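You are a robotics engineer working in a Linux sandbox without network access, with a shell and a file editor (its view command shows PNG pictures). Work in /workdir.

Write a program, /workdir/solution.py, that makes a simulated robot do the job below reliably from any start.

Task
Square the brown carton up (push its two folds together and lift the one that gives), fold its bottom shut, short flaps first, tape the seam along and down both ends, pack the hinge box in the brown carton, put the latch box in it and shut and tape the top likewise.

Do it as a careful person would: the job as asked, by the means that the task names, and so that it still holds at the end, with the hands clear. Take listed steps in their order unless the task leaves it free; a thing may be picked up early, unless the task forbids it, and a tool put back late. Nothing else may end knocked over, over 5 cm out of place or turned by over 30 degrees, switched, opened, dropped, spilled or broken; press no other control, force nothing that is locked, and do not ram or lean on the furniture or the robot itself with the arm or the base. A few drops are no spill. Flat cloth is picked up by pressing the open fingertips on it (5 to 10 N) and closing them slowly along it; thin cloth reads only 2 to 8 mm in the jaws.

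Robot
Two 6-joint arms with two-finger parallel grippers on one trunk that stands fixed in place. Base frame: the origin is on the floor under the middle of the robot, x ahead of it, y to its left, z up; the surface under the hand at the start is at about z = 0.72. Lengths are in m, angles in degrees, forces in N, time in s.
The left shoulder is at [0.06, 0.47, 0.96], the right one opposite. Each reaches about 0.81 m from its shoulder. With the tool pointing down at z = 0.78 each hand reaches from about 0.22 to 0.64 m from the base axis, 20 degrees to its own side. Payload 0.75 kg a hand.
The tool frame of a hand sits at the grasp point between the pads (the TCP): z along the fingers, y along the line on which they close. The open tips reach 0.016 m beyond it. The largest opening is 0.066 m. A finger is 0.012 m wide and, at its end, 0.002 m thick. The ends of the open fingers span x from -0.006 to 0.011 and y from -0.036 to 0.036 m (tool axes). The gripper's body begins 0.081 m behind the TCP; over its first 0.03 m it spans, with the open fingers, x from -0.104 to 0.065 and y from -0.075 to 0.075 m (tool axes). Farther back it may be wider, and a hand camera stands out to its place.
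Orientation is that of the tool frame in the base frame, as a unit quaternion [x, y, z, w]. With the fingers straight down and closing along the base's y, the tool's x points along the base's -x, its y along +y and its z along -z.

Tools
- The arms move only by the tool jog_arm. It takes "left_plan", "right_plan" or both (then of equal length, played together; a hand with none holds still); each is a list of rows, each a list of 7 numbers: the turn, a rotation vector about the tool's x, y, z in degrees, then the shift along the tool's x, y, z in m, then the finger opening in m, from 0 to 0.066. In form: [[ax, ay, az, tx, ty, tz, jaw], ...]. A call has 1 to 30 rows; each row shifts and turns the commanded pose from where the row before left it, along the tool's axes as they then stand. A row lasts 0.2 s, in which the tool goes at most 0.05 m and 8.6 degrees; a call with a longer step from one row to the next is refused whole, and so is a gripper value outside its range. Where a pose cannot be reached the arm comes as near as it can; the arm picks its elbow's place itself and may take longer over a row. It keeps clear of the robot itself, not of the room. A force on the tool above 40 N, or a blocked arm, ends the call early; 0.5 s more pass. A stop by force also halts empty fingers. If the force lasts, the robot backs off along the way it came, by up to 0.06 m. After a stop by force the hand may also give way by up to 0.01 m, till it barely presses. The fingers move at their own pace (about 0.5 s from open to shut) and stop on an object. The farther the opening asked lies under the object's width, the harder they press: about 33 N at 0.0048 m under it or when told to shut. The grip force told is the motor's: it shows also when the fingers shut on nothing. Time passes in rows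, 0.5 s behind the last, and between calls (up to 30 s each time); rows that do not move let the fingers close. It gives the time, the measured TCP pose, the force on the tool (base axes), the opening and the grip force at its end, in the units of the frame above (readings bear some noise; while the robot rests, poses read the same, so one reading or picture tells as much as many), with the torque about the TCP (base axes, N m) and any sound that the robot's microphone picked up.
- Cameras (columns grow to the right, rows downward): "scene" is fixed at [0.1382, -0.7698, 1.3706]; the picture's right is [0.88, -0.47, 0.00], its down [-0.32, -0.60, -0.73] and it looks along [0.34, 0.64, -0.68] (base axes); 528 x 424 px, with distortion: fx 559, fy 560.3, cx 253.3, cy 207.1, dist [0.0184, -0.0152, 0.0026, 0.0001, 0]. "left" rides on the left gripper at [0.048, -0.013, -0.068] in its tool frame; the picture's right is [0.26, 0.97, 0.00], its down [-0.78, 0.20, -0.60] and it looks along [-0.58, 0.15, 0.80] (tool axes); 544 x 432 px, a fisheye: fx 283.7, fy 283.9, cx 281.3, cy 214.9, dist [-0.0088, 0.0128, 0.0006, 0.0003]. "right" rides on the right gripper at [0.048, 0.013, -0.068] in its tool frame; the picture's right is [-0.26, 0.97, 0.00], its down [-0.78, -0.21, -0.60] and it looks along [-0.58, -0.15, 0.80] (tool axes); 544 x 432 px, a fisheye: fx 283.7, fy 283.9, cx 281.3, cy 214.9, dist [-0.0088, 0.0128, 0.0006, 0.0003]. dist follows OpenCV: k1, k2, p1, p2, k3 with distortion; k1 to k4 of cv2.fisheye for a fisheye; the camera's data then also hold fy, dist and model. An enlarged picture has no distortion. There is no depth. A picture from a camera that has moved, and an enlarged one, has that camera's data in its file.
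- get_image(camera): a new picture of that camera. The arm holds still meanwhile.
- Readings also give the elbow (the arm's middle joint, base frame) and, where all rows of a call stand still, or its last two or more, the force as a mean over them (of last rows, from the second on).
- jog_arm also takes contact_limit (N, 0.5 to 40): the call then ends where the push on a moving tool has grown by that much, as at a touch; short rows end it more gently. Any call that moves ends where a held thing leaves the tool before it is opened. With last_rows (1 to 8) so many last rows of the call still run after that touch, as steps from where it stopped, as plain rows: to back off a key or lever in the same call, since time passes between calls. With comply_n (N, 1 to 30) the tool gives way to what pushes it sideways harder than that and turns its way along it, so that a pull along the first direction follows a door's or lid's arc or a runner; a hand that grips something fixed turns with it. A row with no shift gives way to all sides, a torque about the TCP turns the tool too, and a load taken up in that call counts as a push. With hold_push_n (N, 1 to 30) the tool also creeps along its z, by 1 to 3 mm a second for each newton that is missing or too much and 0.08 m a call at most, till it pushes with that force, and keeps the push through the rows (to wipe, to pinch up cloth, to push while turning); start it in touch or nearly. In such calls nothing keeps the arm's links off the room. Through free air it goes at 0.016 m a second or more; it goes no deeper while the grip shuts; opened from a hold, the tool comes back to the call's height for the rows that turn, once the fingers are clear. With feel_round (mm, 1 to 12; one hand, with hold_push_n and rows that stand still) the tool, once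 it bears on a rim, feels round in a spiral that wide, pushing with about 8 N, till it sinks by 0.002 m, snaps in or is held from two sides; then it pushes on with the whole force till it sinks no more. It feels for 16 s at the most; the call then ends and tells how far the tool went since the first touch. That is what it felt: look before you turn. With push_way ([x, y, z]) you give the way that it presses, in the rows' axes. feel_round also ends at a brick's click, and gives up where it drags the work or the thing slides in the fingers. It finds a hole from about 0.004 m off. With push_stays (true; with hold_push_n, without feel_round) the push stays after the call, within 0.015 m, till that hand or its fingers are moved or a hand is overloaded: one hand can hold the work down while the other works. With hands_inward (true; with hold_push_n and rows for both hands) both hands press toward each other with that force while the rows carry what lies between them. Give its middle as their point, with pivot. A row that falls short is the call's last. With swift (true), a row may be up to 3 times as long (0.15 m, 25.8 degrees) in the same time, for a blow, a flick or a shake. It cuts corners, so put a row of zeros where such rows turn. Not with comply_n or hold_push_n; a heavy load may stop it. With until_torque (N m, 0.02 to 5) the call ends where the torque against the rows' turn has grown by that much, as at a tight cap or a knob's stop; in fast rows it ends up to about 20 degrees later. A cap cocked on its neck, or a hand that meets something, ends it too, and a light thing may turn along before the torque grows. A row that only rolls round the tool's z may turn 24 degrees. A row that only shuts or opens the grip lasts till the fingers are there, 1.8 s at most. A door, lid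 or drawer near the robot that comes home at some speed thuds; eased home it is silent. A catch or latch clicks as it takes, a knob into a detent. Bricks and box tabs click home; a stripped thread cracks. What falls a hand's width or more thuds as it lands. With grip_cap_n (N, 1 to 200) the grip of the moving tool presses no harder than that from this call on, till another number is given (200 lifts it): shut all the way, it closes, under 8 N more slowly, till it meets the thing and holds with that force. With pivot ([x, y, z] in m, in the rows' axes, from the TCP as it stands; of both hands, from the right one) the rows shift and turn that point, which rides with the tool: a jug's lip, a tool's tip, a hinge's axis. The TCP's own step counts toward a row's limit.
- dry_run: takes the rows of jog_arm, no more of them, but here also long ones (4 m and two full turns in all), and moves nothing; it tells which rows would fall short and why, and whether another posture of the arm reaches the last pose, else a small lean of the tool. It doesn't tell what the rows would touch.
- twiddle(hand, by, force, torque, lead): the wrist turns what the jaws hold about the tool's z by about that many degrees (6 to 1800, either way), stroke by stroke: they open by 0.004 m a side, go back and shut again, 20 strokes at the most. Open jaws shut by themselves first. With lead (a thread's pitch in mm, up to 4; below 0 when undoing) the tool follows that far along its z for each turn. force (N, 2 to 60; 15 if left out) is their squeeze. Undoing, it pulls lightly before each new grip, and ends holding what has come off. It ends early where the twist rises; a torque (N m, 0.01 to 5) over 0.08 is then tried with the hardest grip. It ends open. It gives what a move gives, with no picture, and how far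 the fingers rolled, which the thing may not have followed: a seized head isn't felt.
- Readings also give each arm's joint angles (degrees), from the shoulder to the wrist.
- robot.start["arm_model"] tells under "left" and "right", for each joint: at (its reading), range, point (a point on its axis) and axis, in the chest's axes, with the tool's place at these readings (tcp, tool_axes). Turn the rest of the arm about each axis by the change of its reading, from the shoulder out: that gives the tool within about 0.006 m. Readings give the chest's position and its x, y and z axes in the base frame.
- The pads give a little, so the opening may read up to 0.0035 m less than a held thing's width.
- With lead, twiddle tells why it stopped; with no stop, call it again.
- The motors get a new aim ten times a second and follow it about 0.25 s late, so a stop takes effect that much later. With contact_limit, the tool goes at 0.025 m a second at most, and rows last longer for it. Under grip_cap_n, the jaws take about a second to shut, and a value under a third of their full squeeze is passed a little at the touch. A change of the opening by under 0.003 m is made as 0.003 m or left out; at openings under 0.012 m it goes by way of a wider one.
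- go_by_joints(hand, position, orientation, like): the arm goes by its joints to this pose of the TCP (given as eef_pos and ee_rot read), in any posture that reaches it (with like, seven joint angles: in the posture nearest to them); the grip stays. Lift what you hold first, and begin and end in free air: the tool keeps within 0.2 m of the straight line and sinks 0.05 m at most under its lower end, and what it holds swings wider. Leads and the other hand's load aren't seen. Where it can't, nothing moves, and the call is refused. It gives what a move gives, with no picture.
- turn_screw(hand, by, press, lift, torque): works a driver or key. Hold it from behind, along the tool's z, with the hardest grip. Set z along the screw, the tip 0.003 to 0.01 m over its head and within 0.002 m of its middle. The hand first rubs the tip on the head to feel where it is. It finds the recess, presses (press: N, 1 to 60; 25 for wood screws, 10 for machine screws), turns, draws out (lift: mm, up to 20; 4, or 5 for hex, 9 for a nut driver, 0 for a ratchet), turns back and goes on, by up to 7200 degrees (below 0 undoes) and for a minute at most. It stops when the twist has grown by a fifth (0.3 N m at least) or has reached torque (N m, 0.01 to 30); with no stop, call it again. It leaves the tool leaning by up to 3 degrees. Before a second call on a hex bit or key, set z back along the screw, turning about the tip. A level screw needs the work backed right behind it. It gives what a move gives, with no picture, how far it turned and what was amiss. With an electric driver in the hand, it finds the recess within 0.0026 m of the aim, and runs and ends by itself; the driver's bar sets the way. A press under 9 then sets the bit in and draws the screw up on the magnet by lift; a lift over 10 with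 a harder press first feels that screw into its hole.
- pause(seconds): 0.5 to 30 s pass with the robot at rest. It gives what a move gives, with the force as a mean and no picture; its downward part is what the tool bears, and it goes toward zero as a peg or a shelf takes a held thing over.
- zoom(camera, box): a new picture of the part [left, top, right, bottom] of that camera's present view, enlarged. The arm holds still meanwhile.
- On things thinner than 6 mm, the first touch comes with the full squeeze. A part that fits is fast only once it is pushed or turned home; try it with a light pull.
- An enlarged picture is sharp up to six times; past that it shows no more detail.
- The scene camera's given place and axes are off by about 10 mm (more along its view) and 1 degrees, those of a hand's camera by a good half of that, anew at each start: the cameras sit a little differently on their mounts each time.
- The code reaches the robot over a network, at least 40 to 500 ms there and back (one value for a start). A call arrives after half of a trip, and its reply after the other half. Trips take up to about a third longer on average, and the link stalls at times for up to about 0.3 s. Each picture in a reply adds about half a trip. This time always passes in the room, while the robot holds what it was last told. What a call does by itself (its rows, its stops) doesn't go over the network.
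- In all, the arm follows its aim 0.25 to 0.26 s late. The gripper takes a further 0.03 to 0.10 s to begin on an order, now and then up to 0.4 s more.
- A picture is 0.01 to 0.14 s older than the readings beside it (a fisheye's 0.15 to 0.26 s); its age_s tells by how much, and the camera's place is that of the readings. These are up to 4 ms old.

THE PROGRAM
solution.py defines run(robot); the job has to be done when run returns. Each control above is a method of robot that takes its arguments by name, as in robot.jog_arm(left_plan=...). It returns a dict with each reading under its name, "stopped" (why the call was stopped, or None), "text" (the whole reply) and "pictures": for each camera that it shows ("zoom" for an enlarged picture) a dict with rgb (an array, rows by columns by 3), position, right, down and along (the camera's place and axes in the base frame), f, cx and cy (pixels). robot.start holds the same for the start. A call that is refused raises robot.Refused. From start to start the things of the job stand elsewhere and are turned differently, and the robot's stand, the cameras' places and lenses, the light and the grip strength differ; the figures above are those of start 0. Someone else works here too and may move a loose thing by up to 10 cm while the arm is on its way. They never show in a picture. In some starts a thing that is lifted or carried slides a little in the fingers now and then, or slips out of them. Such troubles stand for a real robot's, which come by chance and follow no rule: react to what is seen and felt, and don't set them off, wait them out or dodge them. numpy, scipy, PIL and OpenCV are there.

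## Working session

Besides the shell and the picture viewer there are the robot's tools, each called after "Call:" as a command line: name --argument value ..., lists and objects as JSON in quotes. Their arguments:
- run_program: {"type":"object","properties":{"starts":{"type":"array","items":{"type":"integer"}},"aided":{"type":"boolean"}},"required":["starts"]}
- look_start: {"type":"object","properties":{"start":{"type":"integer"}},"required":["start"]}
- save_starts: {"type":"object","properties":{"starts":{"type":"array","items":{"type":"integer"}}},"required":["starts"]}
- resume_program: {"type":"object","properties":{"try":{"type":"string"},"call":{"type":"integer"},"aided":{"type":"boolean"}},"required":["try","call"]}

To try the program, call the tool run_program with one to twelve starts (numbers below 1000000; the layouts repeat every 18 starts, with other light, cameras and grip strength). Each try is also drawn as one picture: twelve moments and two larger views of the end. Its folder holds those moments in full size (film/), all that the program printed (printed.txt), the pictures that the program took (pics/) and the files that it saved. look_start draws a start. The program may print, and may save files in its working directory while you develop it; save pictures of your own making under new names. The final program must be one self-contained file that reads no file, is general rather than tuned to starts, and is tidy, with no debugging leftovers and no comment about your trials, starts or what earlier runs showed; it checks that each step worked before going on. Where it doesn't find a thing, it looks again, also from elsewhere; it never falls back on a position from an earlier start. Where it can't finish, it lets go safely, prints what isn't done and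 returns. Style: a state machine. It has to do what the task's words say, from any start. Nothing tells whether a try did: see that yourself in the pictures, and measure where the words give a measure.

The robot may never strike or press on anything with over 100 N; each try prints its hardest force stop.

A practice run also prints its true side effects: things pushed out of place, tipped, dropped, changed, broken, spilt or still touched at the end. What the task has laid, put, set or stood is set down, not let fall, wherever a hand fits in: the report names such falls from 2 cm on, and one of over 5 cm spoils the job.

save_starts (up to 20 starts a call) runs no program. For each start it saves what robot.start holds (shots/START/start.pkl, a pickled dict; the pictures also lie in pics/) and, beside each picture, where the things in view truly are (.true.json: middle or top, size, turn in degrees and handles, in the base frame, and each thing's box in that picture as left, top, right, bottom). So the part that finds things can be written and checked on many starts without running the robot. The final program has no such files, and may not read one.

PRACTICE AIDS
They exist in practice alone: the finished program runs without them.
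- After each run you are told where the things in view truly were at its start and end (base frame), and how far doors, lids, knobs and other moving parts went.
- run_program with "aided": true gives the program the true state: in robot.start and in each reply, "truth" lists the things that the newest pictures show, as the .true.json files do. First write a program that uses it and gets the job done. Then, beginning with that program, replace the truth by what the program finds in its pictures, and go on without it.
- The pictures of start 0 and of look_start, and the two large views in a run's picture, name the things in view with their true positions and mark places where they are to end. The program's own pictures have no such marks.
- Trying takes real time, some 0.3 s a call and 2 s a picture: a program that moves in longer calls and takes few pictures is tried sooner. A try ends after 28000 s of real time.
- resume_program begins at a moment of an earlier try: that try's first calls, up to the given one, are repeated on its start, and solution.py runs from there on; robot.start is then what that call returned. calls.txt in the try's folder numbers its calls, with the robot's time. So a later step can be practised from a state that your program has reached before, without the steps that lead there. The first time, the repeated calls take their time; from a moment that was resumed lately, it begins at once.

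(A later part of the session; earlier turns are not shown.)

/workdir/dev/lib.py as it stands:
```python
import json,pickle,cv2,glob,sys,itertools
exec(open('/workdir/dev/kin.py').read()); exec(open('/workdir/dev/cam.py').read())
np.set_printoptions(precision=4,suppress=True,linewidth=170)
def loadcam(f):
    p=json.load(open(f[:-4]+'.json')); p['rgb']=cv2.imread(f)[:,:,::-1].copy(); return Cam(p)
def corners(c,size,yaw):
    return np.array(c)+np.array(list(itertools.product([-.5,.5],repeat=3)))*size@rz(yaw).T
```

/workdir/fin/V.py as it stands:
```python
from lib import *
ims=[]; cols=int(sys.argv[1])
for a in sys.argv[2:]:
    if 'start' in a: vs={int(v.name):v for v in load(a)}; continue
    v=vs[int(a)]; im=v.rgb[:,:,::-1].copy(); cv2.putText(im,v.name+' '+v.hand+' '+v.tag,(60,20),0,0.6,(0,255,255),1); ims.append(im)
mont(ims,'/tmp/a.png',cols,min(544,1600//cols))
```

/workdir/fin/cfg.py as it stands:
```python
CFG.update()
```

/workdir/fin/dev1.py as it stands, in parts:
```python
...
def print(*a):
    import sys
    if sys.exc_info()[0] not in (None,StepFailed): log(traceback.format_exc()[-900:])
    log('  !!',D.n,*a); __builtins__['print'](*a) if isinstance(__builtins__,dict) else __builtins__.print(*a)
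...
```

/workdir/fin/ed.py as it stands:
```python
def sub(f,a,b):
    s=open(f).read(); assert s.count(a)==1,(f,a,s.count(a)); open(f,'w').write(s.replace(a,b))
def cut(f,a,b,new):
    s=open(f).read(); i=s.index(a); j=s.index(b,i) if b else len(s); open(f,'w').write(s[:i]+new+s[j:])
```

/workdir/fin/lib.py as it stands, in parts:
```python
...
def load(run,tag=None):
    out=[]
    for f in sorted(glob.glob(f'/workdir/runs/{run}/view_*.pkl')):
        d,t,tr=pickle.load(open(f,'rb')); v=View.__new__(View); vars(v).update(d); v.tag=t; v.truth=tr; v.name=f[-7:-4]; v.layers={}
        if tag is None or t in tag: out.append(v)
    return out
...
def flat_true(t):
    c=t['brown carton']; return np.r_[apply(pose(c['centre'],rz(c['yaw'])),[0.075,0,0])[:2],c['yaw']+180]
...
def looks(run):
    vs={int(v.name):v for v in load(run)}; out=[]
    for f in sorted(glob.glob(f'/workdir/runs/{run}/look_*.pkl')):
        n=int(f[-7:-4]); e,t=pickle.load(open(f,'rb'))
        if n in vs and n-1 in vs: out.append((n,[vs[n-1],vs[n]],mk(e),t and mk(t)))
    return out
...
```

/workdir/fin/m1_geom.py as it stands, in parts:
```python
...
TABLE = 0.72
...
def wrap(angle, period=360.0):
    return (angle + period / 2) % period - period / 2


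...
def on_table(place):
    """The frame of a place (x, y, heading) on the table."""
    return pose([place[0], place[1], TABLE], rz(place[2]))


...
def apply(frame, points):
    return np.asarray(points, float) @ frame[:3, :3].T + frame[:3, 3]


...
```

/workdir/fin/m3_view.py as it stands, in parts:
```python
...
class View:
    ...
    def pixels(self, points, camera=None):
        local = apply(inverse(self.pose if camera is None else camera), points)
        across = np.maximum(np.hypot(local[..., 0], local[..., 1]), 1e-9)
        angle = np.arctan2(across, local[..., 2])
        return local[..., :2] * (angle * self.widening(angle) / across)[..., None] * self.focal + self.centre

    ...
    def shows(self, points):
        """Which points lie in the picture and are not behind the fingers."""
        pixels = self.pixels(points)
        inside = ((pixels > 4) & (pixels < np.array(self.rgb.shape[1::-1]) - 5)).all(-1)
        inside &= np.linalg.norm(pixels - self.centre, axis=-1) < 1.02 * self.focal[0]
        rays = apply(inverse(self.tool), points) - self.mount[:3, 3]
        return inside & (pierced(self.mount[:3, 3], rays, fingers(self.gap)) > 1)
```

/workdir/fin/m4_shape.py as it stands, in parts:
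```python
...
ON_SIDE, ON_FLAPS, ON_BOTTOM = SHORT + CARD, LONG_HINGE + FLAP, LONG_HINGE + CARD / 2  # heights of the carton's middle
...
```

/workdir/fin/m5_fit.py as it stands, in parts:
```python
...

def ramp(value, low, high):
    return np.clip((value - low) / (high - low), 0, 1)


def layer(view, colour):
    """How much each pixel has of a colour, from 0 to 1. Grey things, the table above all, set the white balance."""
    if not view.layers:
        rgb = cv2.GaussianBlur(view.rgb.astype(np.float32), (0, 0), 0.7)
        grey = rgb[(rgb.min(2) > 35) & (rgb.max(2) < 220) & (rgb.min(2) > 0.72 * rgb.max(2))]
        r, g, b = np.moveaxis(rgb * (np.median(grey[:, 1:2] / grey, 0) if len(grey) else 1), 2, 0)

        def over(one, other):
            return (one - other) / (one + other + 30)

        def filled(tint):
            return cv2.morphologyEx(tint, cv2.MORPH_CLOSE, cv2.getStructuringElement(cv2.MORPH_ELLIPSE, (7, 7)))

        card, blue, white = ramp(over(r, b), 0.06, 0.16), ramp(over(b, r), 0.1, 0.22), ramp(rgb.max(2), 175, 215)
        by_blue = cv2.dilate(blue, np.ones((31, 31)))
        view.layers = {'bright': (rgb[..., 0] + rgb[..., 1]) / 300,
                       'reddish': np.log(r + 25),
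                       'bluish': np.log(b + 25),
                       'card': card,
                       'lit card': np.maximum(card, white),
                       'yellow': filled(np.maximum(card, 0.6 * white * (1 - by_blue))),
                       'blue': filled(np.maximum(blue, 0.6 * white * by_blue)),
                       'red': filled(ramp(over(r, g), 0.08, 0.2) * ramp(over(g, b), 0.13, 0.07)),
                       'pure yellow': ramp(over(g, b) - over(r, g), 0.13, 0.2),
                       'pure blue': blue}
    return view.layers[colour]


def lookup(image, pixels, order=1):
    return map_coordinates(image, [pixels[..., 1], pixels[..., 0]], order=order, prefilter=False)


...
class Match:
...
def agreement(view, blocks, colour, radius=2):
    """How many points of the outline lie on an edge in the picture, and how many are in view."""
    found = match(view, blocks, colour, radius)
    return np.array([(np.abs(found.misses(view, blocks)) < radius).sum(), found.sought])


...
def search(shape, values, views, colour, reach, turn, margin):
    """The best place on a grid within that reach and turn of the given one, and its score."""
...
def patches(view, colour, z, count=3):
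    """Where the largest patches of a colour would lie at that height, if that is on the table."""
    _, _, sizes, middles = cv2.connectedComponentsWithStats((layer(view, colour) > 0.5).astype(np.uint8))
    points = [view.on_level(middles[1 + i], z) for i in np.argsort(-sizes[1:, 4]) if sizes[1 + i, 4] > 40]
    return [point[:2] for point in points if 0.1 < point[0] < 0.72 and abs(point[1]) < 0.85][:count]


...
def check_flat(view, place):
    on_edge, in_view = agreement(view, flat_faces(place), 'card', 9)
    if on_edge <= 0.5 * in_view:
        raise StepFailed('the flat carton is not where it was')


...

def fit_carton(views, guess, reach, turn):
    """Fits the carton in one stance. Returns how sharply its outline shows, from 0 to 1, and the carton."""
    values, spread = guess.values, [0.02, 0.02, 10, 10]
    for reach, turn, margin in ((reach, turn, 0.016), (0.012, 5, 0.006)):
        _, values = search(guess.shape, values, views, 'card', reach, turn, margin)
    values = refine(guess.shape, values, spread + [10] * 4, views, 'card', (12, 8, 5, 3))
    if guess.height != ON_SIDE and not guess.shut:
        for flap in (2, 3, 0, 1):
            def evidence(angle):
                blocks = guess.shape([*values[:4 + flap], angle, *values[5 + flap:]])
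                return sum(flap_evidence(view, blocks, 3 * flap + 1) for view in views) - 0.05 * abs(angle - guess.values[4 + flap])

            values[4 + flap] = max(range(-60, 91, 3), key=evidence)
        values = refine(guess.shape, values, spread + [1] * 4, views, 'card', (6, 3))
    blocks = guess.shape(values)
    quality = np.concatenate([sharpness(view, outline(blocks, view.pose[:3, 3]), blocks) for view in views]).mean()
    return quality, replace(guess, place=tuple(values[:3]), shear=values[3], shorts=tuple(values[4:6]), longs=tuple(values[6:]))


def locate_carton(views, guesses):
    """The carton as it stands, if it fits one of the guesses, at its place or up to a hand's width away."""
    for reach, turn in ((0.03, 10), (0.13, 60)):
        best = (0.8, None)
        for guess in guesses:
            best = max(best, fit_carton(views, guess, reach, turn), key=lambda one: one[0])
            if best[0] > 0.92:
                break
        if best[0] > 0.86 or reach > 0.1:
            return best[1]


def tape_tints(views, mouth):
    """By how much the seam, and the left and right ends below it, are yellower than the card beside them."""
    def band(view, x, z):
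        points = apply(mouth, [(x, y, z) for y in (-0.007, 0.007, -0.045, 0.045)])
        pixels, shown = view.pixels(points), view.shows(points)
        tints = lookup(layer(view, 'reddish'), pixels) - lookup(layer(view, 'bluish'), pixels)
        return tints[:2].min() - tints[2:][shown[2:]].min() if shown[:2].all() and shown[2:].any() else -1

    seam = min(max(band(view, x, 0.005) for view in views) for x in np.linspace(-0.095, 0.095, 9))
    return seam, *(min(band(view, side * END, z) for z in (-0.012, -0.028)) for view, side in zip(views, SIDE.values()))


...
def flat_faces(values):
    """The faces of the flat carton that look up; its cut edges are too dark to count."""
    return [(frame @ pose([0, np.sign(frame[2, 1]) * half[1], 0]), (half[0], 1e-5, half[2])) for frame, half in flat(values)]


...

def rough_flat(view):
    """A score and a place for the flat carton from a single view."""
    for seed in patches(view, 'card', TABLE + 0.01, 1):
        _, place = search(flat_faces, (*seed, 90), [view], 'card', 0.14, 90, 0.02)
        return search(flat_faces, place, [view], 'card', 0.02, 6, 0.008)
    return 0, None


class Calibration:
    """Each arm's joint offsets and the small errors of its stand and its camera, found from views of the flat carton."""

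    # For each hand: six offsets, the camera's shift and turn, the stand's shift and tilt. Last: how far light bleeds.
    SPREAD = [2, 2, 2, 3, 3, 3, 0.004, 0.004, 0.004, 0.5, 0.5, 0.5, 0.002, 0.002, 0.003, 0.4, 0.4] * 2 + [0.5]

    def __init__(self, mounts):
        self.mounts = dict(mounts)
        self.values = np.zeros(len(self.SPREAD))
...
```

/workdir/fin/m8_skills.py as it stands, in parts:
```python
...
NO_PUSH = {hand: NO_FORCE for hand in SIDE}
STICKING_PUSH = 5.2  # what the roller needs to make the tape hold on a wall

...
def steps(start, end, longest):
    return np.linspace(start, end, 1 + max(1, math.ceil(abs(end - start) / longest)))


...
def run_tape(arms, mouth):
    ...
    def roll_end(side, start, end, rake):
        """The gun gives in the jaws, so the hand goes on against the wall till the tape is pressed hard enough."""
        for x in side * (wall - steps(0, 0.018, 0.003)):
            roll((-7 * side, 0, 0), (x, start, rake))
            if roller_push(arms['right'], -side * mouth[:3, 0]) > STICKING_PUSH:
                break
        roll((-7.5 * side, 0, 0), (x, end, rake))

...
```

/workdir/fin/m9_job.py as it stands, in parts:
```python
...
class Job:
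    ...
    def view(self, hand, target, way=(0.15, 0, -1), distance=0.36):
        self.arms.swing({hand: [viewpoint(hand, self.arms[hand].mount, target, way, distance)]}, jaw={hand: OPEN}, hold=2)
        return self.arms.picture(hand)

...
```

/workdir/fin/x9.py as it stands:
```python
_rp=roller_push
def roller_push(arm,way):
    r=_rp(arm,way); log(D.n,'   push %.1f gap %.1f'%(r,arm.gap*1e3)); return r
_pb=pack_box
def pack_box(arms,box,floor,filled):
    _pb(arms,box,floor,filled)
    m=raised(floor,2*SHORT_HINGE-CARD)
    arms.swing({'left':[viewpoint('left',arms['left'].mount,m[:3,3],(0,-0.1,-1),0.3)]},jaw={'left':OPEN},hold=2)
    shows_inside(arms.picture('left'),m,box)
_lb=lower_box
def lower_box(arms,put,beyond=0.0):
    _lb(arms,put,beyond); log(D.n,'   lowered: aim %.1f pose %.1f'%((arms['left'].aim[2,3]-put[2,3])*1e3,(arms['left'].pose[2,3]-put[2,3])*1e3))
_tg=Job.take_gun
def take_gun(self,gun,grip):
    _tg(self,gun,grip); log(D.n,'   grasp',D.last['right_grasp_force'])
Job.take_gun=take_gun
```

```bash
cd /workdir/fin; cat dev0.py dev1.py x9.py | head -150; ls -d ../runs/08[4-9]* | tr '\n' ' '; df -h /workdir | tail -1
```

```text
import pickle,time
np.set_printoptions(precision=4, suppress=True, linewidth=170)
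_f=open('log.txt','a')
def log(*a): _f.write(' '.join(map(str,a))+'\n'); _f.flush()
class D: n=0; truth={}; seen=set(); views=[]; last=None; tag=''
_call=Arms.call
def call(self,control,**kw):
    r=_call(self,control,**kw); D.n+=1; D.last=r; D.seen=set()
    for t in r.get('truth') or []: D.truth[t['name']]=t; D.seen.add(t['name'])
    for l in r['text'].split('\n'):
        if l.startswith(('heard','right hand','left hand')) and 'rip' not in l: log('  h',D.n,l[:140])
    return r
Arms.call=call
_pic=Arms.picture
def picture(self,hand):
    v=_pic(self,hand); pickle.dump((dict(vars(v)),D.tag,{k:D.truth[k] for k in D.seen}),open('view_%03d.pkl'%D.n,'wb')); return v
Arms.picture=picture
def miss(a,h): return (a[h].pose[:3,3]-a[h].aim[:3,3])*1000
# development wrapper: logging, resume, truth comparison
import os,traceback
CFG=dict(resume=None,override=False,stop=None)
exec(open('/workdir/fin/cfg.py').read())
ROWS=CFG.get('rows',30)
def true_carton(old):
    t=D.truth; P=[];Q=[]; A2,B2=LONG+CARD/2,SHORT+CARD/2
    def add(n,k,p):
        if n in D.fresh and k in t[n]: P.append(p); Q.append(t[n][k])
    add('brown carton','centre',[0,-B2,0])
    for w,p in (('left',[A2,0]),('right',[-A2,0]),('back',[0,B2]),('front',[0,-B2])):
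        add('brown carton %s wall'%w,'centre',p+[0]); h=SHORT_HINGE if w in('left','right') else LONG_HINGE
        add('brown carton %s top flap'%w,'pivot',p+[h]); add('brown carton %s bottom flap'%w,'pivot',p+[-h])
    if len(P)<4: return None
    P=np.array(P,float);Q=apply(D.G,Q); R=Rotation.align_vectors(Q-Q.mean(0),P-P.mean(0))[0].as_matrix(); c=Q.mean(0)-R@P.mean(0)
    flipx=R[:2,0]@[cos(old.place[2]),sin(old.place[2])]<0; x=-R[:,0] if flipx else R[:,0]; head=np.degrees(np.arctan2(x[1],x[0]))
    e='top' if R[2,2]>0 else 'bottom'; g=lambda w: t.get('brown carton %s %s flap'%(w,e),{}).get('now',np.nan)
    sh=(g('right'),g('left')) if flipx else (g('left'),g('right')); lo=(g('back'),g('front')) if np.cross(UP,x)@R[:,1]>0 else (g('front'),g('back'))
    hs=(ON_SIDE,) if abs(R[2,2])<0.5 else (ON_FLAPS,ON_BOTTOM); h=min(hs,key=lambda h:abs(c[2]-TABLE-h))
    D.R=R; D.c=c; D.ctilt=(round(c[2]-TABLE-h,4),R[2].round(2))
    return Carton((c[0],c[1],head),h,t['brown carton left wall']['now'],sh,lo,min(lo)>88)
def fmt(c): return 'x %.4f y %.4f h %.1f z %.3f sh %.1f S %.0f %.0f L %.0f %.0f'%(*c.place,c.height,c.shear,*c.shorts,*c.longs)
_lc=locate_carton; _fc=fit_carton
def fit_carton(*a):
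    r=_fc(*a); D.q.append(round(r[0],2)); return r
def locate_carton(views,guesses):
    D.fresh=D.seen|D.before; expected=guesses[0]; tr=true_carton(expected) if D.truth else None; D.q=[]
    pickle.dump((vars(expected),tr and vars(tr)),open('look_%03d.pkl'%D.n,'wb'))
    if CFG['override'] and tr: log(D.n,'  true',fmt(tr),*D.ctilt); return tr
    c=_lc(views,guesses); o=''
    if c and tr:
        d=c.values-tr.values; d[3]=abs(c.shear-90)-abs(tr.shear-90)
        if c.shut: d[4:]=0
        o='err %.1f %.1f h %.1f sh %.0f F %.0f %.0f %.0f %.0f'%(*d[:2]*1e3,*d[2:])
        if abs(d[:2]).max()>0.003 or abs(d[2])>2 or abs(d[3:]).max()>8 or c.height!=tr.height or c.shut!=tr.shut or abs(D.ctilt[0])>0.002: o+=' !! %s'%(D.ctilt,)
    log(D.n,'  carton',fmt(c) if c else '!! None '+(fmt(tr)+str(D.ctilt) if tr else ''),'q',*D.q,o); return c
_tt=tape_tints
def tape_tints(*a):
    r=_tt(*a); log('    tints',np.round(r,2)); return r
def print(*a):
    import sys
    if sys.exc_info()[0] not in (None,StepFailed): log(traceback.format_exc()[-900:])
    log('  !!',D.n,*a); __builtins__['print'](*a) if isinstance(__builtins__,dict) else __builtins__.print(*a)
_call3=Arms.call; D.pos={}; D.rel={}
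def call3(self,control,**kw):
    r=_call3(self,control,**kw)
    for n in ('hinge box','latch box','red tape gun','brown carton'):
        if n in D.seen:
            t=D.truth[n]; c=np.array(t['centre']); h='right' if 'gun' in n else 'left'; a=self[h]
            rel=apply(inverse(a.pose)@D.G,c)
            if n!='brown carton' and a.jaw==0 and abs(a.gap-{'h':0.0475,'l':0.0445,'r':0.0235}[n[0]])<(0.006 if h=='right' else 0.0014) and np.linalg.norm(rel)<0.1:
                o=D.rel.get(n)
                if o is None or D.n>o[1]+3 or np.abs(rel-o[0]).max()>0.004: log(D.n,'  held',n,(rel*1e3).round().astype(int),'tilt',t['tilt'],'gap %.4f'%a.gap); o=D.rel[n]=[rel,0]
                o[1]=D.n
            elif n!='brown carton' and n in D.pos and np.linalg.norm(c-D.pos[n])>0.008: log(D.n,'  now',n,D.pos[n],'->',c,'yaw',t['yaw'],'tilt',t['tilt'])
            D.pos[n]=c
    if CFG.get('trace') and D.tag.startswith(CFG['trace']) and control=='jog_arm':
        T=D.truth; c=T['brown carton']; log(D.n,'tr',c['centre'],c['yaw'],c['tilt'],'sh',T['brown carton left wall']['now'],*['%s %s F%s'%(h[0],(apply(self[h].pose,TIP)*1e3).round().astype(int),np.round(r[h+'_wrist_force']).astype(int)) for h in SIDE])
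    return r
Arms.call=call3
_pic2=Arms.picture
def picture2(self,hand):
    D.before=D.lastpic; v=_pic2(self,hand); D.lastpic=set(D.seen); return v
Arms.picture=picture2; D.lastpic=set(); D.G=pose()
NAMES={'hinge box':'hinge box','latch box':'latch box','tape gun':'red tape gun'}
def true_place(name):
    t=D.truth[name]; T=D.G@on_table([*t['centre'][:2],t['yaw']]); return np.array([T[0,3],T[1,3],np.degrees(np.arctan2(T[1,0],T[0,0]))])
def errs(p,full=False):
    n=NAMES[p.name]
    if n not in D.seen: return 'unseen'
    t=true_place(n); e=np.r_[(np.array(p.place)-t)[:2]*1e3,wrap(p.place[2]-t[2],360 if p==GUN else 180)]
    bad=abs(e[:2]).max()>5 or abs(e[2])>4 or D.truth[n]['tilt']>5
    return 'err %.1f %.1f %.1f'%tuple(e)+(' !! true %s z %.3f tilt %s tipped %s'%(t.round(3),D.truth[n]['centre'][2],D.truth[n]['tilt'],p.tipped) if bad else '')
def tru(thing):
    n=NAMES[thing.name]; return 'true %s z %.3f tilt %s'%(true_place(n).round(3),D.truth[n]['centre'][2],D.truth[n]['tilt']) if n in D.seen else 'unseen'
_loc=locate
def locate(thing,view):
    p=_loc(thing,view); log(D.n,'  locate',thing.name,*((np.round(p.place,3),errs(p)) if p else ('None',tru(thing)))); return p
_set=settled
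def settled(*a):
    r=_set(*a); D.sq='%.2f %.2f'%r[1:]; return r
_la=locate_again
def locate_again(thing,view,reach):
    try: p=_la(thing,view,reach)
    except StepFailed: log(D.n,'   again FAILED',D.sq,np.round(thing.place,3),tru(thing)); raise
    log(D.n,'   again',D.sq,errs(p)); return p
_lh=locate_held
def locate_held(thing,view,grip):
    g=_lh(thing,view,grip); d=inverse(g)@grip; n=NAMES[thing.name]
    log(D.n,'   in hand: centre',(inverse(g)[:3,3]*1e3).round(1),'turn %.1f'%turn_of(d[:3,:3])[1],'true centre',(apply(inverse(view.tool)@D.G,np.array(D.truth[n]['centre']))*1e3).round(1) if n in D.seen else ''); return g
_si=shows_inside
def shows_inside(view,mouth,box):
    P=apply(mouth,[(x,y,-0.02) for x in np.arange(-0.104,0.105,0.002) for y in np.arange(-0.07,0.071,0.002)]); P=P[view.shows(P)]
    log(D.n,'  inside',box.name,*['%s %.1f'%(c,lookup(layer(view,'pure '+c),view.pixels(P)).sum()*0.04) for c in ('blue','yellow')],'of %.0f'%(len(P)*0.04),*[(apply(inverse(mouth)@D.G,np.array(D.truth[b.name]['centre']))*1e3).round() for b in BOXES if b.name in D.seen])
    return _si(view,mouth,box)
_conf=check_flat
def check_flat(view,place):
    log(D.n,'  check flat',agreement(view,flat_faces(place),'card',9)); _conf(view,place)
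def flat_true():
    c=D.truth['brown carton']; return np.r_[apply(pose(c['centre'],rz(c['yaw'])),[0.075,0,0])[:2],c['yaw']+180]
_tour=Job.tour
def tour(self,poses):
    _tour(self,poses); o=''
    if D.truth: D.G=on_table(self.carton.place)@inverse(on_table(flat_true())); o=((self.carton.place-flat_true())*[1e3,1e3,1]).round(1)
    log(D.n,'  flat',np.array(self.carton.place),o)
Job.tour=tour
_move=Arms.move
def move(self,paths=None,jaw=None,push=None,**kw):
    import inspect
    try: _move(self,paths,jaw,push,**kw)
    finally:
        fr=[f for f in inspect.stack(0)[1:5] if f.function not in ('swing','settle','move','sweep_flaps','roll','withdraw')][0]
        hs=[h for h in SIDE if h in (paths or {}) or h in (jaw or {}) or h in (push or {})]
        _m.write('%d %s:%d '%(D.n,fr.function,fr.lineno)+' | '.join('%s tip %s miss %s F %s gap %.4f'%(h[0],apply(self[h].pose,TIP).round(4),((apply(self[h].pose,self[h].contact)-apply(self[h].aim,self[h].contact))*1e3).round(1),np.round(D.last.get(h+'_wrist_force',0)),self[h].gap) for h in hs)+'\n'); _m.flush()
Arms.move=move; _m=open('moves.txt','a')
_step=Job.step
def step(self):
    r=self.arms.robot; self.arms.robot=None; c=self.calibration; R=c.rounds
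    if len(R)>1: c.rounds=[0,0]
    if not os.path.exists('state_%d.pkl'%D.n): pickle.dump((plain(self),D.G,D.truth),open('state_%d.pkl'%D.n,'wb'))
    self.arms.robot=r; c.rounds=R; D.tag=self.state.name+'/'+self.end
    log('[%d]'%D.n,D.tag,'t=%s'%(D.last or {}).get('clock',''))
    D.steps=getattr(D,'steps',0)+1
    if CFG['stop'] and D.tag.startswith(CFG['stop']) or D.steps>CFG.get('steps',999): self.state=State.FINISHED; return
    _step(self)
Job.step=step; D.states={}
def plain(o):
    if isinstance(o,State): return ('@',type(o).__name__,o.name)
    if type(o).__name__ in ('Job','Arms','Arm','Calibration','View','Match','Outline','Carton','Box','Gun','Load'):
        return ('#',type(o).__name__,{k:plain(v) for k,v in vars(o).items() if k!='layers'})
    if isinstance(o,dict): return ('{',type(o).__name__,[(plain(k),plain(v)) for k,v in o.items()])
    if isinstance(o,(list,tuple)): return ('[',type(o).__name__,[plain(v) for v in o])
../runs/084_start6 ../runs/085_start6 ../runs/086_start10 ../runs/086_start11 ../runs/086_start6 ../runs/086_start7 ../runs/086_start8 ../runs/086_start9 ../runs/087_start8 ../runs/088_start12 ../runs/088_start13 ../runs/088_start14 ../runs/088_start15 ../runs/088_start16 ../runs/088_start17 ../runs/088_start27 ../runs/089_start18 ../runs/089_start19 ../runs/089_start20 ../runs/089_start21 ../runs/089_start22 ../runs/089_start23 ../runs/089_start24 ../runs/089_start31 ../runs/089_start35 ../runs/089_start45 /dev/vda        252G  8.3G   73G  11% /
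```

```bash
cd /workdir/fin; export OMP_NUM_THREADS=1; python3 - <<'E'
from ed import *
sub('m5_fit.py',"def fit_carton(views, guess, reach, turn):","def fit_carton(views, guess, colour, reach, turn):")
sub('m5_fit.py',"_, values = search(guess.shape, values, views, 'card', reach, turn, margin)","_, values = search(guess.shape, values, views, colour, reach, turn, margin)")
sub('m5_fit.py',"views, 'card', (12, 8, 5, 3))","views, colour, (12, 8, 5, 3))")
sub('m5_fit.py',"views, 'card', (6, 3))","views, colour, (6, 3))")
E
cat > reg_carton.py <<'E'
from lib import *
import os
for run in sys.argv[1:]:
    for n,views,e,t in looks(run):
        if t is None: continue
        g=replace(e,shut=t.shut,height=t.height) if (t.shut!=e.shut or t.height!=e.height) else e
        o=[]
        for col in ('card','lit card'):
            q,c=fit_carton(views,g,col,0.03,10); d=c.values-t.values; d[3]=abs(c.shear-90)-abs(t.shear-90)
            if c.shut or c.height==ON_SIDE: d[4:]=0
            o+=[q,np.abs(d[:2]).max()*1e3,abs(d[2]),abs(d[3]),np.abs(d[4:]).max()]
        print(run,n,int(t.shut),*['%.2f'%x for x in o],flush=True)
        for v in views: v.layers={}
E
R=$(cd ../runs; ls -d 089_start* 088_start*); A=$(echo "$R" | head -9 | tr '\n' ' '); B=$(echo "$R" | tail -n +10 | tr '\n' ' ')
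(timeout 560 python3 reg_carton.py $A > /tmp/rc1.txt 2>&1 &); timeout 560 python3 reg_carton.py $B > /tmp/rc2.txt 2>&1; sleep 5; wc -l /tmp/rc?.txt; tail -3 /tmp/rc2.txt
```

```text
  126 /tmp/rc1.txt
  150 /tmp/rc2.txt
  276 total
089_start45 381 0 0.99 1.07 0.14 0.42 0.26 0.99 0.94 0.11 0.42 1.07
089_start45 393 0 0.99 1.65 0.15 0.28 0.70 0.99 1.57 0.18 0.35 0.32
089_start45 446 1 0.95 1.57 0.04 0.10 0.00 0.95 1.24 0.11 0.05 0.00
```

```bash
cd /workdir/fin; cat /tmp/rc?.txt | python3 -c "
import sys,numpy as np
L=[l.split() for l in sys.stdin if l[0]=='0']; A=np.array([[float(x) for x in l[3:]] for l in L])
for k,n in ((0,'card'),(5,'lit')):
    print(n,'q min/5%/med',np.percentile(A[:,k],[0,5,50]).round(2),'err 50/95/max',np.percentile(A[:,k+1:k+5],[50,95,100],axis=0).round(1).T.tolist())
for l,a in zip(L,A):
    if min(a[0],a[5])<0.88 or max(a[1],a[6])>3.5 or max(a[4],a[9])>8: print(*l)
"
```

```text
card q min/5%/med [0.58 0.61 0.97] err 50/95/max [[0.9, 39.2, 39.8], [0.3, 0.8, 1.1], [0.2, 2.8, 3.6], [1.3, 4.0, 5.0]]
lit q min/5%/med [0.91 0.93 0.97] err 50/95/max [[0.8, 1.7, 2.5], [0.3, 0.7, 1.1], [0.2, 0.5, 1.0], [1.1, 3.2, 4.7]]
089_start24 432 1 0.59 39.27 0.25 2.91 0.00 0.93 0.82 0.29 0.12 0.00
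089_start24 435 1 0.60 39.83 0.34 2.86 0.00 0.93 0.45 0.32 0.28 0.00
089_start24 443 1 0.59 39.50 0.15 3.57 0.00 0.94 0.40 0.18 0.17 0.00
089_start24 446 1 0.62 38.69 0.30 2.08 0.00 0.92 0.73 0.22 0.18 0.00
089_start24 454 1 0.60 39.71 0.22 3.03 0.00 0.93 0.38 0.24 0.11 0.00
089_start24 457 1 0.58 39.22 0.23 3.11 0.00 0.95 0.58 0.38 0.09 0.00
089_start24 465 1 0.60 39.36 0.27 3.08 0.00 0.92 0.91 0.08 0.32 0.00
089_start24 468 1 0.59 39.41 0.18 3.13 0.00 0.94 0.47 0.21 0.29 0.00
089_start24 476 1 0.60 38.88 0.29 3.08 0.00 0.94 0.31 0.34 0.39 0.00
089_start24 479 1 0.61 39.50 0.31 2.43 0.00 0.93 0.43 0.35 0.21 0.00
089_start24 487 1 0.60 39.14 0.37 3.17 0.00 0.93 0.97 0.30 0.04 0.00
089_start24 490 1 0.61 39.81 0.31 3.58 0.00 0.92 0.73 0.20 0.02 0.00
089_start24 498 1 0.61 38.88 0.33 3.37 0.00 0.97 0.78 0.33 0.35 0.00
089_start24 501 1 0.62 39.39 0.23 2.83 0.00 0.92 0.79 0.27 0.23 0.00
089_start24 509 1 0.60 39.26 0.42 2.64 0.00 0.94 0.76 0.29 0.06 0.00
089_start24 512 1 0.60 39.25 0.30 3.06 0.00 0.95 0.39 0.28 0.16 0.00
089_start24 520 1 0.59 39.09 0.24 3.10 0.00 0.93 1.11 0.24 0.04 0.00
089_start24 523 1 0.61 39.44 0.25 1.76 0.00 0.94 0.33 0.32 0.08 0.00
089_start24 531 1 0.61 38.92 0.33 3.17 0.00 0.92 0.52 0.36 0.40 0.00
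089_start24 534 1 0.61 39.33 0.28 2.32 0.00 0.91 0.53 0.38 0.22 0.00
089_start24 542 1 0.60 38.67 0.21 2.74 0.00 0.93 0.95 0.15 0.20 0.00
089_start24 545 1 0.62 39.28 0.30 1.97 0.00 0.93 0.35 0.24 0.43 0.00
```

```bash
cd /workdir/fin; export OMP_NUM_THREADS=1; python3 - <<'E'
from ed import *
cut('m5_fit.py',"def locate_carton(views, guesses):","def tape_tints(",'''def locate_carton(views, guesses):
    """The carton as it stands, if it fits one of the guesses, at its place or up to a hand's width away."""
    best = (0.8, None)
    for (reach, turn), colour in itertools.product(((0.03, 10), (0.13, 60)), ('lit card', 'card')):
        for guess in guesses:
            best = max(best, fit_carton(views, guess, colour, reach, turn), key=lambda one: one[0])
            if best[0] > 0.92:
                break
        if best[0] > 0.86:
            break
    return best[1]


''')
E
cat ed.py; grep -n -A14 "^def locate_carton" m5_fit.py | tail -5
cat > t15.py <<'E'
from lib import *
for run in sys.argv[1:]:
    vs=load(run,['CALIBRATE/bottom','FETCH_FLAT/bottom','RECALIBRATE/bottom']); o=[]
    for v in vs:
        if 'brown carton' not in v.truth: continue
        p=flat_true(v.truth)
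        P=apply(on_table(p),[(x,y,0.01) for x in np.arange(-0.15,0.151,0.01) for y in np.arange(-0.1,0.101,0.01)]); P=P[v.shows(P)]
        if len(P): o.append([lookup(layer(v,c),v.pixels(P)).mean() for c in ('card','lit card')]+[(layer(v,'lit card')-layer(v,'card')).mean()])
        v.layers={}
    o=np.array(o); print(run,len(o),'card min %.2f lit min %.2f, card/lit min %.2f white share max %.2f'%(o[:,0].min(),o[:,1].min(),(o[:,0]/o[:,1]).min(),o[:,2].max()))
E
python3 t15.py $(cd ../runs; ls -d 089_start* 088_start* 086_start*)
```

```text
def sub(f,a,b):
    s=open(f).read(); assert s.count(a)==1,(f,a,s.count(a)); open(f,'w').write(s.replace(a,b))
def cut(f,a,b,new):
    s=open(f).read(); i=s.index(a); j=s.index(b,i) if b else len(s); open(f,'w').write(s[:i]+new+s[j:])
256-    return best[1]
257-
258-
259-def tape_tints(views, mouth):
260-    """By how much the seam, and the left and right ends below it, are yellower than the card beside them."""
086_start10 18 card min 0.82 lit min 1.00, card/lit min 0.82 white share max 0.26
086_start11 18 card min 0.53 lit min 0.96, card/lit min 0.54 white share max 0.35
086_start6 23 card min 0.78 lit min 0.78, card/lit min 0.82 white share max 0.24
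086_start7 22 card min 0.72 lit min 0.98, card/lit min 0.72 white share max 0.24
086_start8 27 card min 0.82 lit min 0.82, card/lit min 0.99 white share max 0.22
086_start9 22 card min 0.96 lit min 0.96, card/lit min 0.99 white share max 0.23
088_start12 21 card min 0.83 lit min 0.95, card/lit min 0.86 white share max 0.24
088_start13 29 card min 0.30 lit min 0.96, card/lit min 0.30 white share max 0.35
088_start14 27 card min 0.84 lit min 0.93, card/lit min 0.84 white share max 0.23
088_start15 29 card min 0.67 lit min 0.76, card/lit min 0.71 white share max 0.30
088_start16 18 card min 0.97 lit min 0.99, card/lit min 0.97 white share max 0.23
088_start17 18 card min 0.87 lit min 0.91, card/lit min 0.95 white share max 0.26
088_start27 22 card min 0.73 lit min 0.95, card/lit min 0.74 white share max 0.23
089_start18 23 card min 0.89 lit min 0.91, card/lit min 0.90 white share max 0.21
089_start19 29 card min 0.11 lit min 0.95, card/lit min 0.11 white share max 0.32
089_start20 27 card min 0.56 lit min 0.70, card/lit min 0.57 white share max 0.21
089_start21 24 card min 0.92 lit min 0.94, card/lit min 0.98 white share max 0.21
089_start22 20 card min 0.57 lit min 0.80, card/lit min 0.57 white share max 0.29
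089_start23 20 card min 0.92 lit min 0.92, card/lit min 0.98 white share max 0.26
089_start24 23 card min 0.25 lit min 0.77, card/lit min 0.25 white share max 0.29
089_start31 24 card min 0.95 lit min 0.95, card/lit min 1.00 white share max 0.25
089_start35 18 card min 0.87 lit min 0.90, card/lit min 0.98 white share max 0.25
089_start45 22 card min 0.54 lit min 0.95, card/lit min 0.54 white share max 0.31
```

```bash
cd /workdir/fin; export OMP_NUM_THREADS=1; cat > t16.py <<'E'
from lib import *
def rough(view,c,seedc):
    for seed in patches(view, seedc, TABLE + 0.01, 1):
        _, place = search(flat_faces, (*seed, 90), [view], c, 0.14, 90, 0.02)
        return search(flat_faces, place, [view], c, 0.02, 6, 0.008)
    return 0, np.zeros(3)
for run in sys.argv[1:]:
    vs=load(run,['CALIBRATE/bottom','FETCH_FLAT/bottom','RECALIBRATE/bottom'])
    for v in vs:
        if 'brown carton' not in v.truth: continue
        p=flat_true(v.truth); o=[]
        for c,s in (('card','card'),('lit card','card'),('lit card','lit card')):
            sc,q=rough(v,c,s); o+=[sc,math.dist(q[:2],p[:2])*1e3,abs(wrap(q[2]-p[2],180))]
        print(run,v.name,v.tag[:5],*['%.2f'%x for x in o],flush=True)
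        v.layers={}
E
(timeout 560 python3 t16.py 089_start19 089_start24 088_start13 089_start45 089_start31 088_start15 > /tmp/rf1.txt 2>&1 &) ; timeout 560 python3 t16.py 089_start22 089_start20 086_start11 086_start7 086_start6 088_start27 > /tmp/rf2.txt 2>&1; sleep 20; cat /tmp/rf?.txt | python3 -c "
import sys,numpy as np
L=[l.split() for l in sys.stdin if l[0]=='0']; A=np.array([[float(x) for x in l[3:]] for l in L]); print(len(A))
for k in (0,3,6): print('score',np.percentile(A[:,k],[0,5,25,50]).round(2),'bad',((A[:,k+1]>60)|(A[:,k+2]>12)).sum())
for l,a in zip(L,A):
    if min(a[::3])<0.45 or max(a[1::3])>60 or max(a[2::3])>12: print(*l)
" | head -50
```

```text
288
score [0.16 0.38 0.61 0.79] bad 21
score [0.32 0.48 0.77 0.85] bad 20
score [0.2  0.46 0.77 0.85] bad 20
089_start19 003 CALIB 0.35 323.39 11.00 0.52 60.06 0.57 0.67 16.40 0.57
089_start19 005 CALIB 0.38 304.75 5.43 0.32 334.12 1.86 0.20 189.82 35.14
089_start19 009 CALIB 0.70 0.49 4.57 0.76 0.49 5.00 0.39 280.77 1.43
089_start19 015 CALIB 0.38 19.17 3.00 0.69 19.17 3.00 0.24 229.03 8.29
089_start19 017 CALIB 0.18 16.21 5.43 0.50 20.33 0.57 0.22 168.48 19.86
089_start19 077 FETCH 0.45 80.92 73.71 0.47 80.92 71.71 0.47 80.92 71.71
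089_start19 087 FETCH 0.34 20.62 0.86 0.52 20.62 0.86 0.54 19.59 0.86
089_start19 113 RECAL 0.33 10.23 2.43 0.86 7.02 0.00 0.89 6.05 0.00
089_start19 119 RECAL 0.35 4.06 0.00 0.80 3.39 0.43 0.77 7.32 0.43
089_start19 140 RECAL 0.16 6.26 4.00 0.82 6.26 2.00 0.82 2.94 2.00
089_start24 003 CALIB 0.22 98.47 0.43 0.45 71.60 2.00 0.40 24.38 2.00
089_start24 005 CALIB 0.32 134.44 2.00 0.63 82.19 6.86 0.57 40.28 6.43
089_start24 007 CALIB 0.41 88.55 2.43 0.41 88.55 2.43 0.41 88.17 2.43
089_start24 081 FETCH 0.38 81.68 83.14 0.49 89.09 87.57 0.48 90.65 87.57
089_start24 107 RECAL 0.40 4.79 1.00 0.83 4.79 1.00 0.86 4.17 1.00
089_start24 109 RECAL 0.44 589.35 87.00 0.45 589.35 87.00 0.94 3.64 1.00
088_start13 003 CALIB 0.43 29.47 0.29 0.48 29.47 1.71 0.48 33.07 0.29
088_start13 089 FETCH 0.43 88.04 89.86 0.45 82.15 77.00 0.45 82.15 77.00
088_start13 127 RECAL 0.27 10.22 3.00 0.89 8.69 1.00 0.93 2.28 1.00
088_start15 003 CALIB 0.28 144.90 0.86 0.55 154.49 2.00 0.41 144.22 0.86
088_start15 005 CALIB 0.46 103.37 6.00 0.49 103.37 6.00 0.49 103.37 6.00
088_start15 007 CALIB 0.43 117.97 1.57 0.44 114.37 6.43 0.45 126.89 8.43
088_start15 012 CALIB 0.43 54.44 2.00 0.43 54.44 2.00 0.43 54.44 2.00
088_start15 075 FETCH 0.43 99.08 89.14 0.56 14.76 1.57 0.56 14.76 1.57
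089_start22 003 CALIB 0.35 109.15 4.43 0.40 42.11 4.00 0.40 98.71 2.00
089_start22 005 CALIB 0.48 64.75 4.00 0.62 64.75 4.00 0.60 54.50 6.00
089_start22 007 CALIB 0.60 67.55 2.00 0.61 67.55 2.00 0.61 67.55 2.00
089_start20 005 CALIB 0.41 6.75 2.71 0.74 6.75 2.71 0.72 5.34 2.71
089_start20 017 CALIB 0.77 23.18 3.29 0.81 23.18 3.29 0.27 427.13 63.00
089_start20 103 RECAL 0.32 21.82 16.86 0.82 5.30 0.00 0.84 5.51 0.00
086_start11 005 CALIB 0.56 67.34 4.57 0.60 64.10 2.57 0.60 64.17 2.57
086_start11 007 CALIB 0.43 106.90 1.86 0.43 106.90 1.86 0.43 106.90 1.86
086_start11 105 RECAL 0.37 3.94 1.00 0.89 1.50 3.00 0.91 6.58 1.00
086_start7 075 FETCH 0.61 11.10 1.43 0.46 75.40 74.14 0.46 75.40 74.14
086_start6 005 CALIB 0.69 65.94 6.43 0.69 65.94 6.43 0.69 65.94 6.43
086_start6 007 CALIB 0.42 90.67 2.43 0.41 90.67 2.43 0.41 90.67 2.43
086_start6 077 FETCH 0.60 5.33 0.00 0.47 87.77 89.57 0.47 87.77 89.57
```

```bash
cd /workdir/runs; grep -h "check flat" 08[6-9]_*/log.txt | tr -d '[]' | awk '{printf "%.2f ",$4/$5}' | tr ' ' '\n' | sort -n | head -12 | tr '\n' ' '; echo; for a in "089_start19 77" "089_start19 87" "089_start24 81" "088_start13 89" "088_start15 75" "086_start7 75" "086_start6 77"; do set -- $a; echo $a: $(grep -E "^$2 " $1/log.txt); done
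```

```text
0.58 0.67 0.94 1.00 1.00 1.00 1.00 1.00 1.00 1.00 1.00 1.00 
089_start19 77: 77 check flat [73 73]
089_start19 87: 87 check flat [60 89]
089_start24 81: 81 check flat [67 71]
088_start13 89: 89 check flat [69 69]
088_start15 75: 75 check flat [68 68]
086_start7 75: 75 check flat [78 78]
086_start6 77: 77 check flat [72 72]
```

```bash
cd /workdir/fin; export OMP_NUM_THREADS=1; python3 - <<'E'
from ed import *
cut('m5_fit.py',"def rough_flat(view):","class Calibration:",'''def rough_flat(view):
    """A score and a place for the flat carton from a single view."""
    best = (0, None)
    for seed_colour, colour in itertools.product(CARD_COLOURS[::-1], CARD_COLOURS):
        for seed in patches(view, seed_colour, TABLE + 0.01, 1):
            _, place = search(flat_faces, (*seed, 90), [view], colour, 0.14, 90, 0.02)
            best = max(best, search(flat_faces, place, [view], colour, 0.02, 6, 0.008), key=lambda one: one[0])
        if best[0] > 0.7:
            break
    return best


''')
sub('m5_fit.py',"""    on_edge, in_view = agreement(view, flat_faces(place), 'card', 9)
    if on_edge <= 0.5 * in_view:
""","""    on_edge, in_view = np.max([agreement(view, flat_faces(place), colour, 9) for colour in CARD_COLOURS], 0)
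    if on_edge <= 0.5 * in_view:
""")
sub('m5_fit.py',"(0.13, 60)), ('lit card', 'card')):","(0.13, 60)), CARD_COLOURS):")
sub('m5_fit.py',"def ramp(value","CARD_COLOURS = ('lit card', 'card')  # in a glare, card shows white\n\n\ndef ramp(value")
E
sed -n 1,12p m5_fit.py; cat reg_again.py; grep -h tints ../runs/08[6-9]_*/log.txt | tr -d '[]tins' | sort -n | head -8
```

```text
# ---------------------------------------------------------------- fitting shapes to pictures

CARD_COLOURS = ('lit card', 'card')  # in a glare, card shows white


def ramp(value, low, high):
    return np.clip((value - low) / (high - low), 0, 1)


def layer(view, colour):
    """How much each pixel has of a colour, from 0 to 1. Grey things, the table above all, set the white balance."""
    if not view.layers:
from lib import *
import re,os
rng=np.random.default_rng(0); N={'hinge box':HINGE_BOX,'latch box':LATCH_BOX,'red tape gun':GUN}; worst=[]
for run in sys.argv[1:]:
    L=open(f'/workdir/runs/{run}/log.txt').read().split('\n'); vs={int(v.name):v for v in load(run)}; thing=None; k=0
    for l in L:
        m=re.match(r'(\d+)\s+locate (\w+ \w+) \[\s*([-\d.]+)\s+([-\d.]+)\s+([-\d.]+)',l)
        if m: last=globals().setdefault('P',{}); last[m[2]]=tuple(map(float,m.groups()[2:])); k=0
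        m=re.match(r'(\d+)\s+again',l)
        if m:
            v=vs[int(m[1])]; tip=apply(v.tool,TIP); n=min(P,key=lambda n:math.dist(P[n][:2],tip[:2])); th=replace(N.get(n,GUN),place=P[n],tipped=n=='tape gun' and v.truth['red tape gun']['tilt']>90)
            reach=0.02 if k==0 else 0.008; k+=1
            try:
                f=locate_again(th,v,reach); d=np.array(f.place)-th.place; q=settled(f,v,f.place,5)[1:]; worst.append((round(q[1],2),round(q[0],2),run,m[1],n,(d*[1e3,1e3,1]).round(1)))
                if abs(d[:2]).max()>0.005 or abs(d[2])>3: print('moved',*worst[-1])
            except StepFailed: print('FAILED',run,m[1],n,l[-60:])
            v.layers.clear()
print(len(worst)); [print(*w) for w in sorted(worst,key=lambda w:w[0])[:5]]
     0.3  0.57 0.52
     0.33 0.56 0.53
     0.35 0.53 0.58
     0.37 0.51 0.58
     0.37 0.53 0.52
     0.37 0.53 0.56
     0.37 0.53 0.59
     0.37 0.56 0.52
```

```bash
cd /workdir/fin; export OMP_NUM_THREADS=1; cat > t17.py <<'E'
from lib import *
for run in sys.argv[1:]:
    for n,views,e,t in looks(run):
        if t is None or not t.shut or t.height==ON_SIDE: continue
        c=locate_carton(views,[replace(e,shut=True,height=t.height)])
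        print(run,n,np.round(tape_tints(views,c.mouth),2),end=' | ')
        for v in views: v.layers={}
    print()
E
python3 t17.py 089_start24 089_start35 089_start19 088_start13 | sed 's/089_start//g' | cut -c1-900
```

```text
24 262 [0.3  0.57 0.52] | 24 274 [0.44 0.53 0.68] | 24 432 [0.33 0.58 0.6 ] | 24 435 [0.33 0.58 0.6 ] | 24 443 [0.34 0.6  0.61] | 24 446 [0.33 0.58 0.58] | 24 454 [0.34 0.59 0.6 ] | 24 457 [0.33 0.59 0.6 ] | 24 465 [0.33 0.58 0.58] | 24 468 [0.33 0.57 0.61] | 24 476 [0.33 0.57 0.59] | 24 479 [0.33 0.58 0.6 ] | 24 487 [0.33 0.59 0.6 ] | 24 490 [0.32 0.58 0.57] | 24 498 [0.33 0.57 0.62] | 24 501 [0.33 0.59 0.6 ] | 24 509 [0.33 0.59 0.61] | 24 512 [0.33 0.59 0.58] | 24 520 [0.33 0.58 0.59] | 24 523 [0.33 0.59 0.6 ] | 24 531 [0.33 0.57 0.59] | 24 534 [0.32 0.57 0.62] | 24 542 [0.33 0.58 0.6 ] | 24 545 [0.33 0.58 0.6 ] | 
35 277 [0.54 0.03 0.55] | 35 330 [0.55 0.51 0.53] | 35 342 [0.56 0.52 0.64] | 35 501 [0.54 0.51 0.55] | 
19 265 [0.38 0.53 0.51] | 19 277 [-0.04  0.51  0.67] | 19 433 [0.35 0.53 0.6 ] | 
088_start13 283 [0.46 0.61 0.55] | 088_start13 295 [-0.04  0.52  0.65] | 
```

```bash
cd /workdir/fin; python3 V.py 4 089_start19 264 265 276 277 088_start13 282 283 294 295
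```

```text
(no output)
```

View /tmp/a.png

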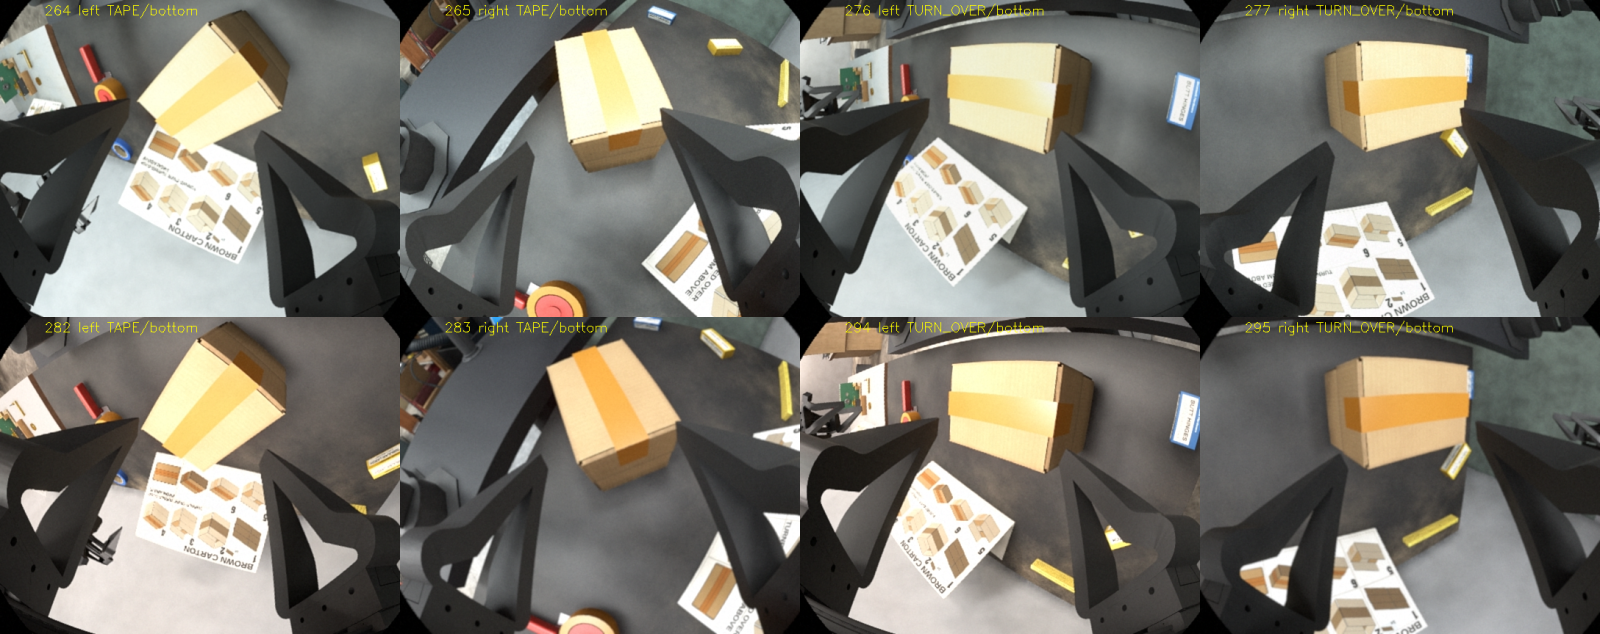

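```bash
cd /workdir/fin; export OMP_NUM_THREADS=1; python3 - <<'E'
from ed import *
sub('m5_fit.py',"""    seam = min(max(band(view, x, 0.005) for view in views) for x in np.linspace(-0.095, 0.095, 9))
    return seam, *(""","""    seam = sorted(max(band(view, x, 0.005) for view in views) for x in np.linspace(-0.095, 0.095, 9))
    return seam[2], *(""")
sub('m5_fit.py',"""yellower than the card beside them.\"\"\"""","""yellower than the card beside them.

    The two palest spots of the seam are left out, since tape glares.
    \"\"\"""")
sub('m8_skills.py',"STICKING_PUSH = 5.2","STICKING_PUSH = 5.8")
sub('m8_skills.py',"steps(0, 0.018, 0.003)","steps(0, 0.021, 0.003)")
E
sed -n 1,40p x9.py; grep -h -i "push" ../runs/089_*/log.txt | head -40
```

```text
_rp=roller_push
def roller_push(arm,way):
    r=_rp(arm,way); log(D.n,'   push %.1f gap %.1f'%(r,arm.gap*1e3)); return r
_pb=pack_box
def pack_box(arms,box,floor,filled):
    _pb(arms,box,floor,filled)
    m=raised(floor,2*SHORT_HINGE-CARD)
    arms.swing({'left':[viewpoint('left',arms['left'].mount,m[:3,3],(0,-0.1,-1),0.3)]},jaw={'left':OPEN},hold=2)
    shows_inside(arms.picture('left'),m,box)
_lb=lower_box
def lower_box(arms,put,beyond=0.0):
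    _lb(arms,put,beyond); log(D.n,'   lowered: aim %.1f pose %.1f'%((arms['left'].aim[2,3]-put[2,3])*1e3,(arms['left'].pose[2,3]-put[2,3])*1e3))
_tg=Job.take_gun
def take_gun(self,gun,grip):
    _tg(self,gun,grip); log(D.n,'   grasp',D.last['right_grasp_force'])
Job.take_gun=take_gun
225    push 4.2 gap 21.6
226    push 4.5 gap 21.6
227    push 5.2 gap 21.6
239    push 4.3 gap 21.8
240    push 4.4 gap 22.0
241    push 5.1 gap 22.4
242    push 5.4 gap 22.6
432    push 3.5 gap 21.6
433    push 4.2 gap 21.6
434    push 5.2 gap 21.6
446    push 4.7 gap 22.0
447    push 4.5 gap 22.4
448    push 4.5 gap 22.6
449    push 5.3 gap 22.8
235    push 5.4 gap 22.0
247    push 3.4 gap 22.0
248    push 4.0 gap 22.0
249    push 4.8 gap 22.0
250    push 4.8 gap 22.0
251    push 5.4 gap 22.4
404    push 4.7 gap 21.7
405    push 5.4 gap 22.0
417    push 4.5 gap 22.0
418    push 5.1 gap 22.0
419    push 5.5 gap 22.4
223    push 5.0 gap 22.1
224    push 5.5 gap 22.1
236    push 2.6 gap 22.3
237    push 3.3 gap 22.5
238    push 3.0 gap 22.9
239    push 3.2 gap 23.1
240    push 4.7 gap 23.1
241    push 5.6 gap 23.1
393    push 4.1 gap 22.1
394    push 4.6 gap 22.1
395    push 5.2 gap 22.1
396    push 6.0 gap 22.3
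408    push 3.4 gap 22.3
409    push 2.8 gap 22.7
410    push 3.0 gap 23.1
```

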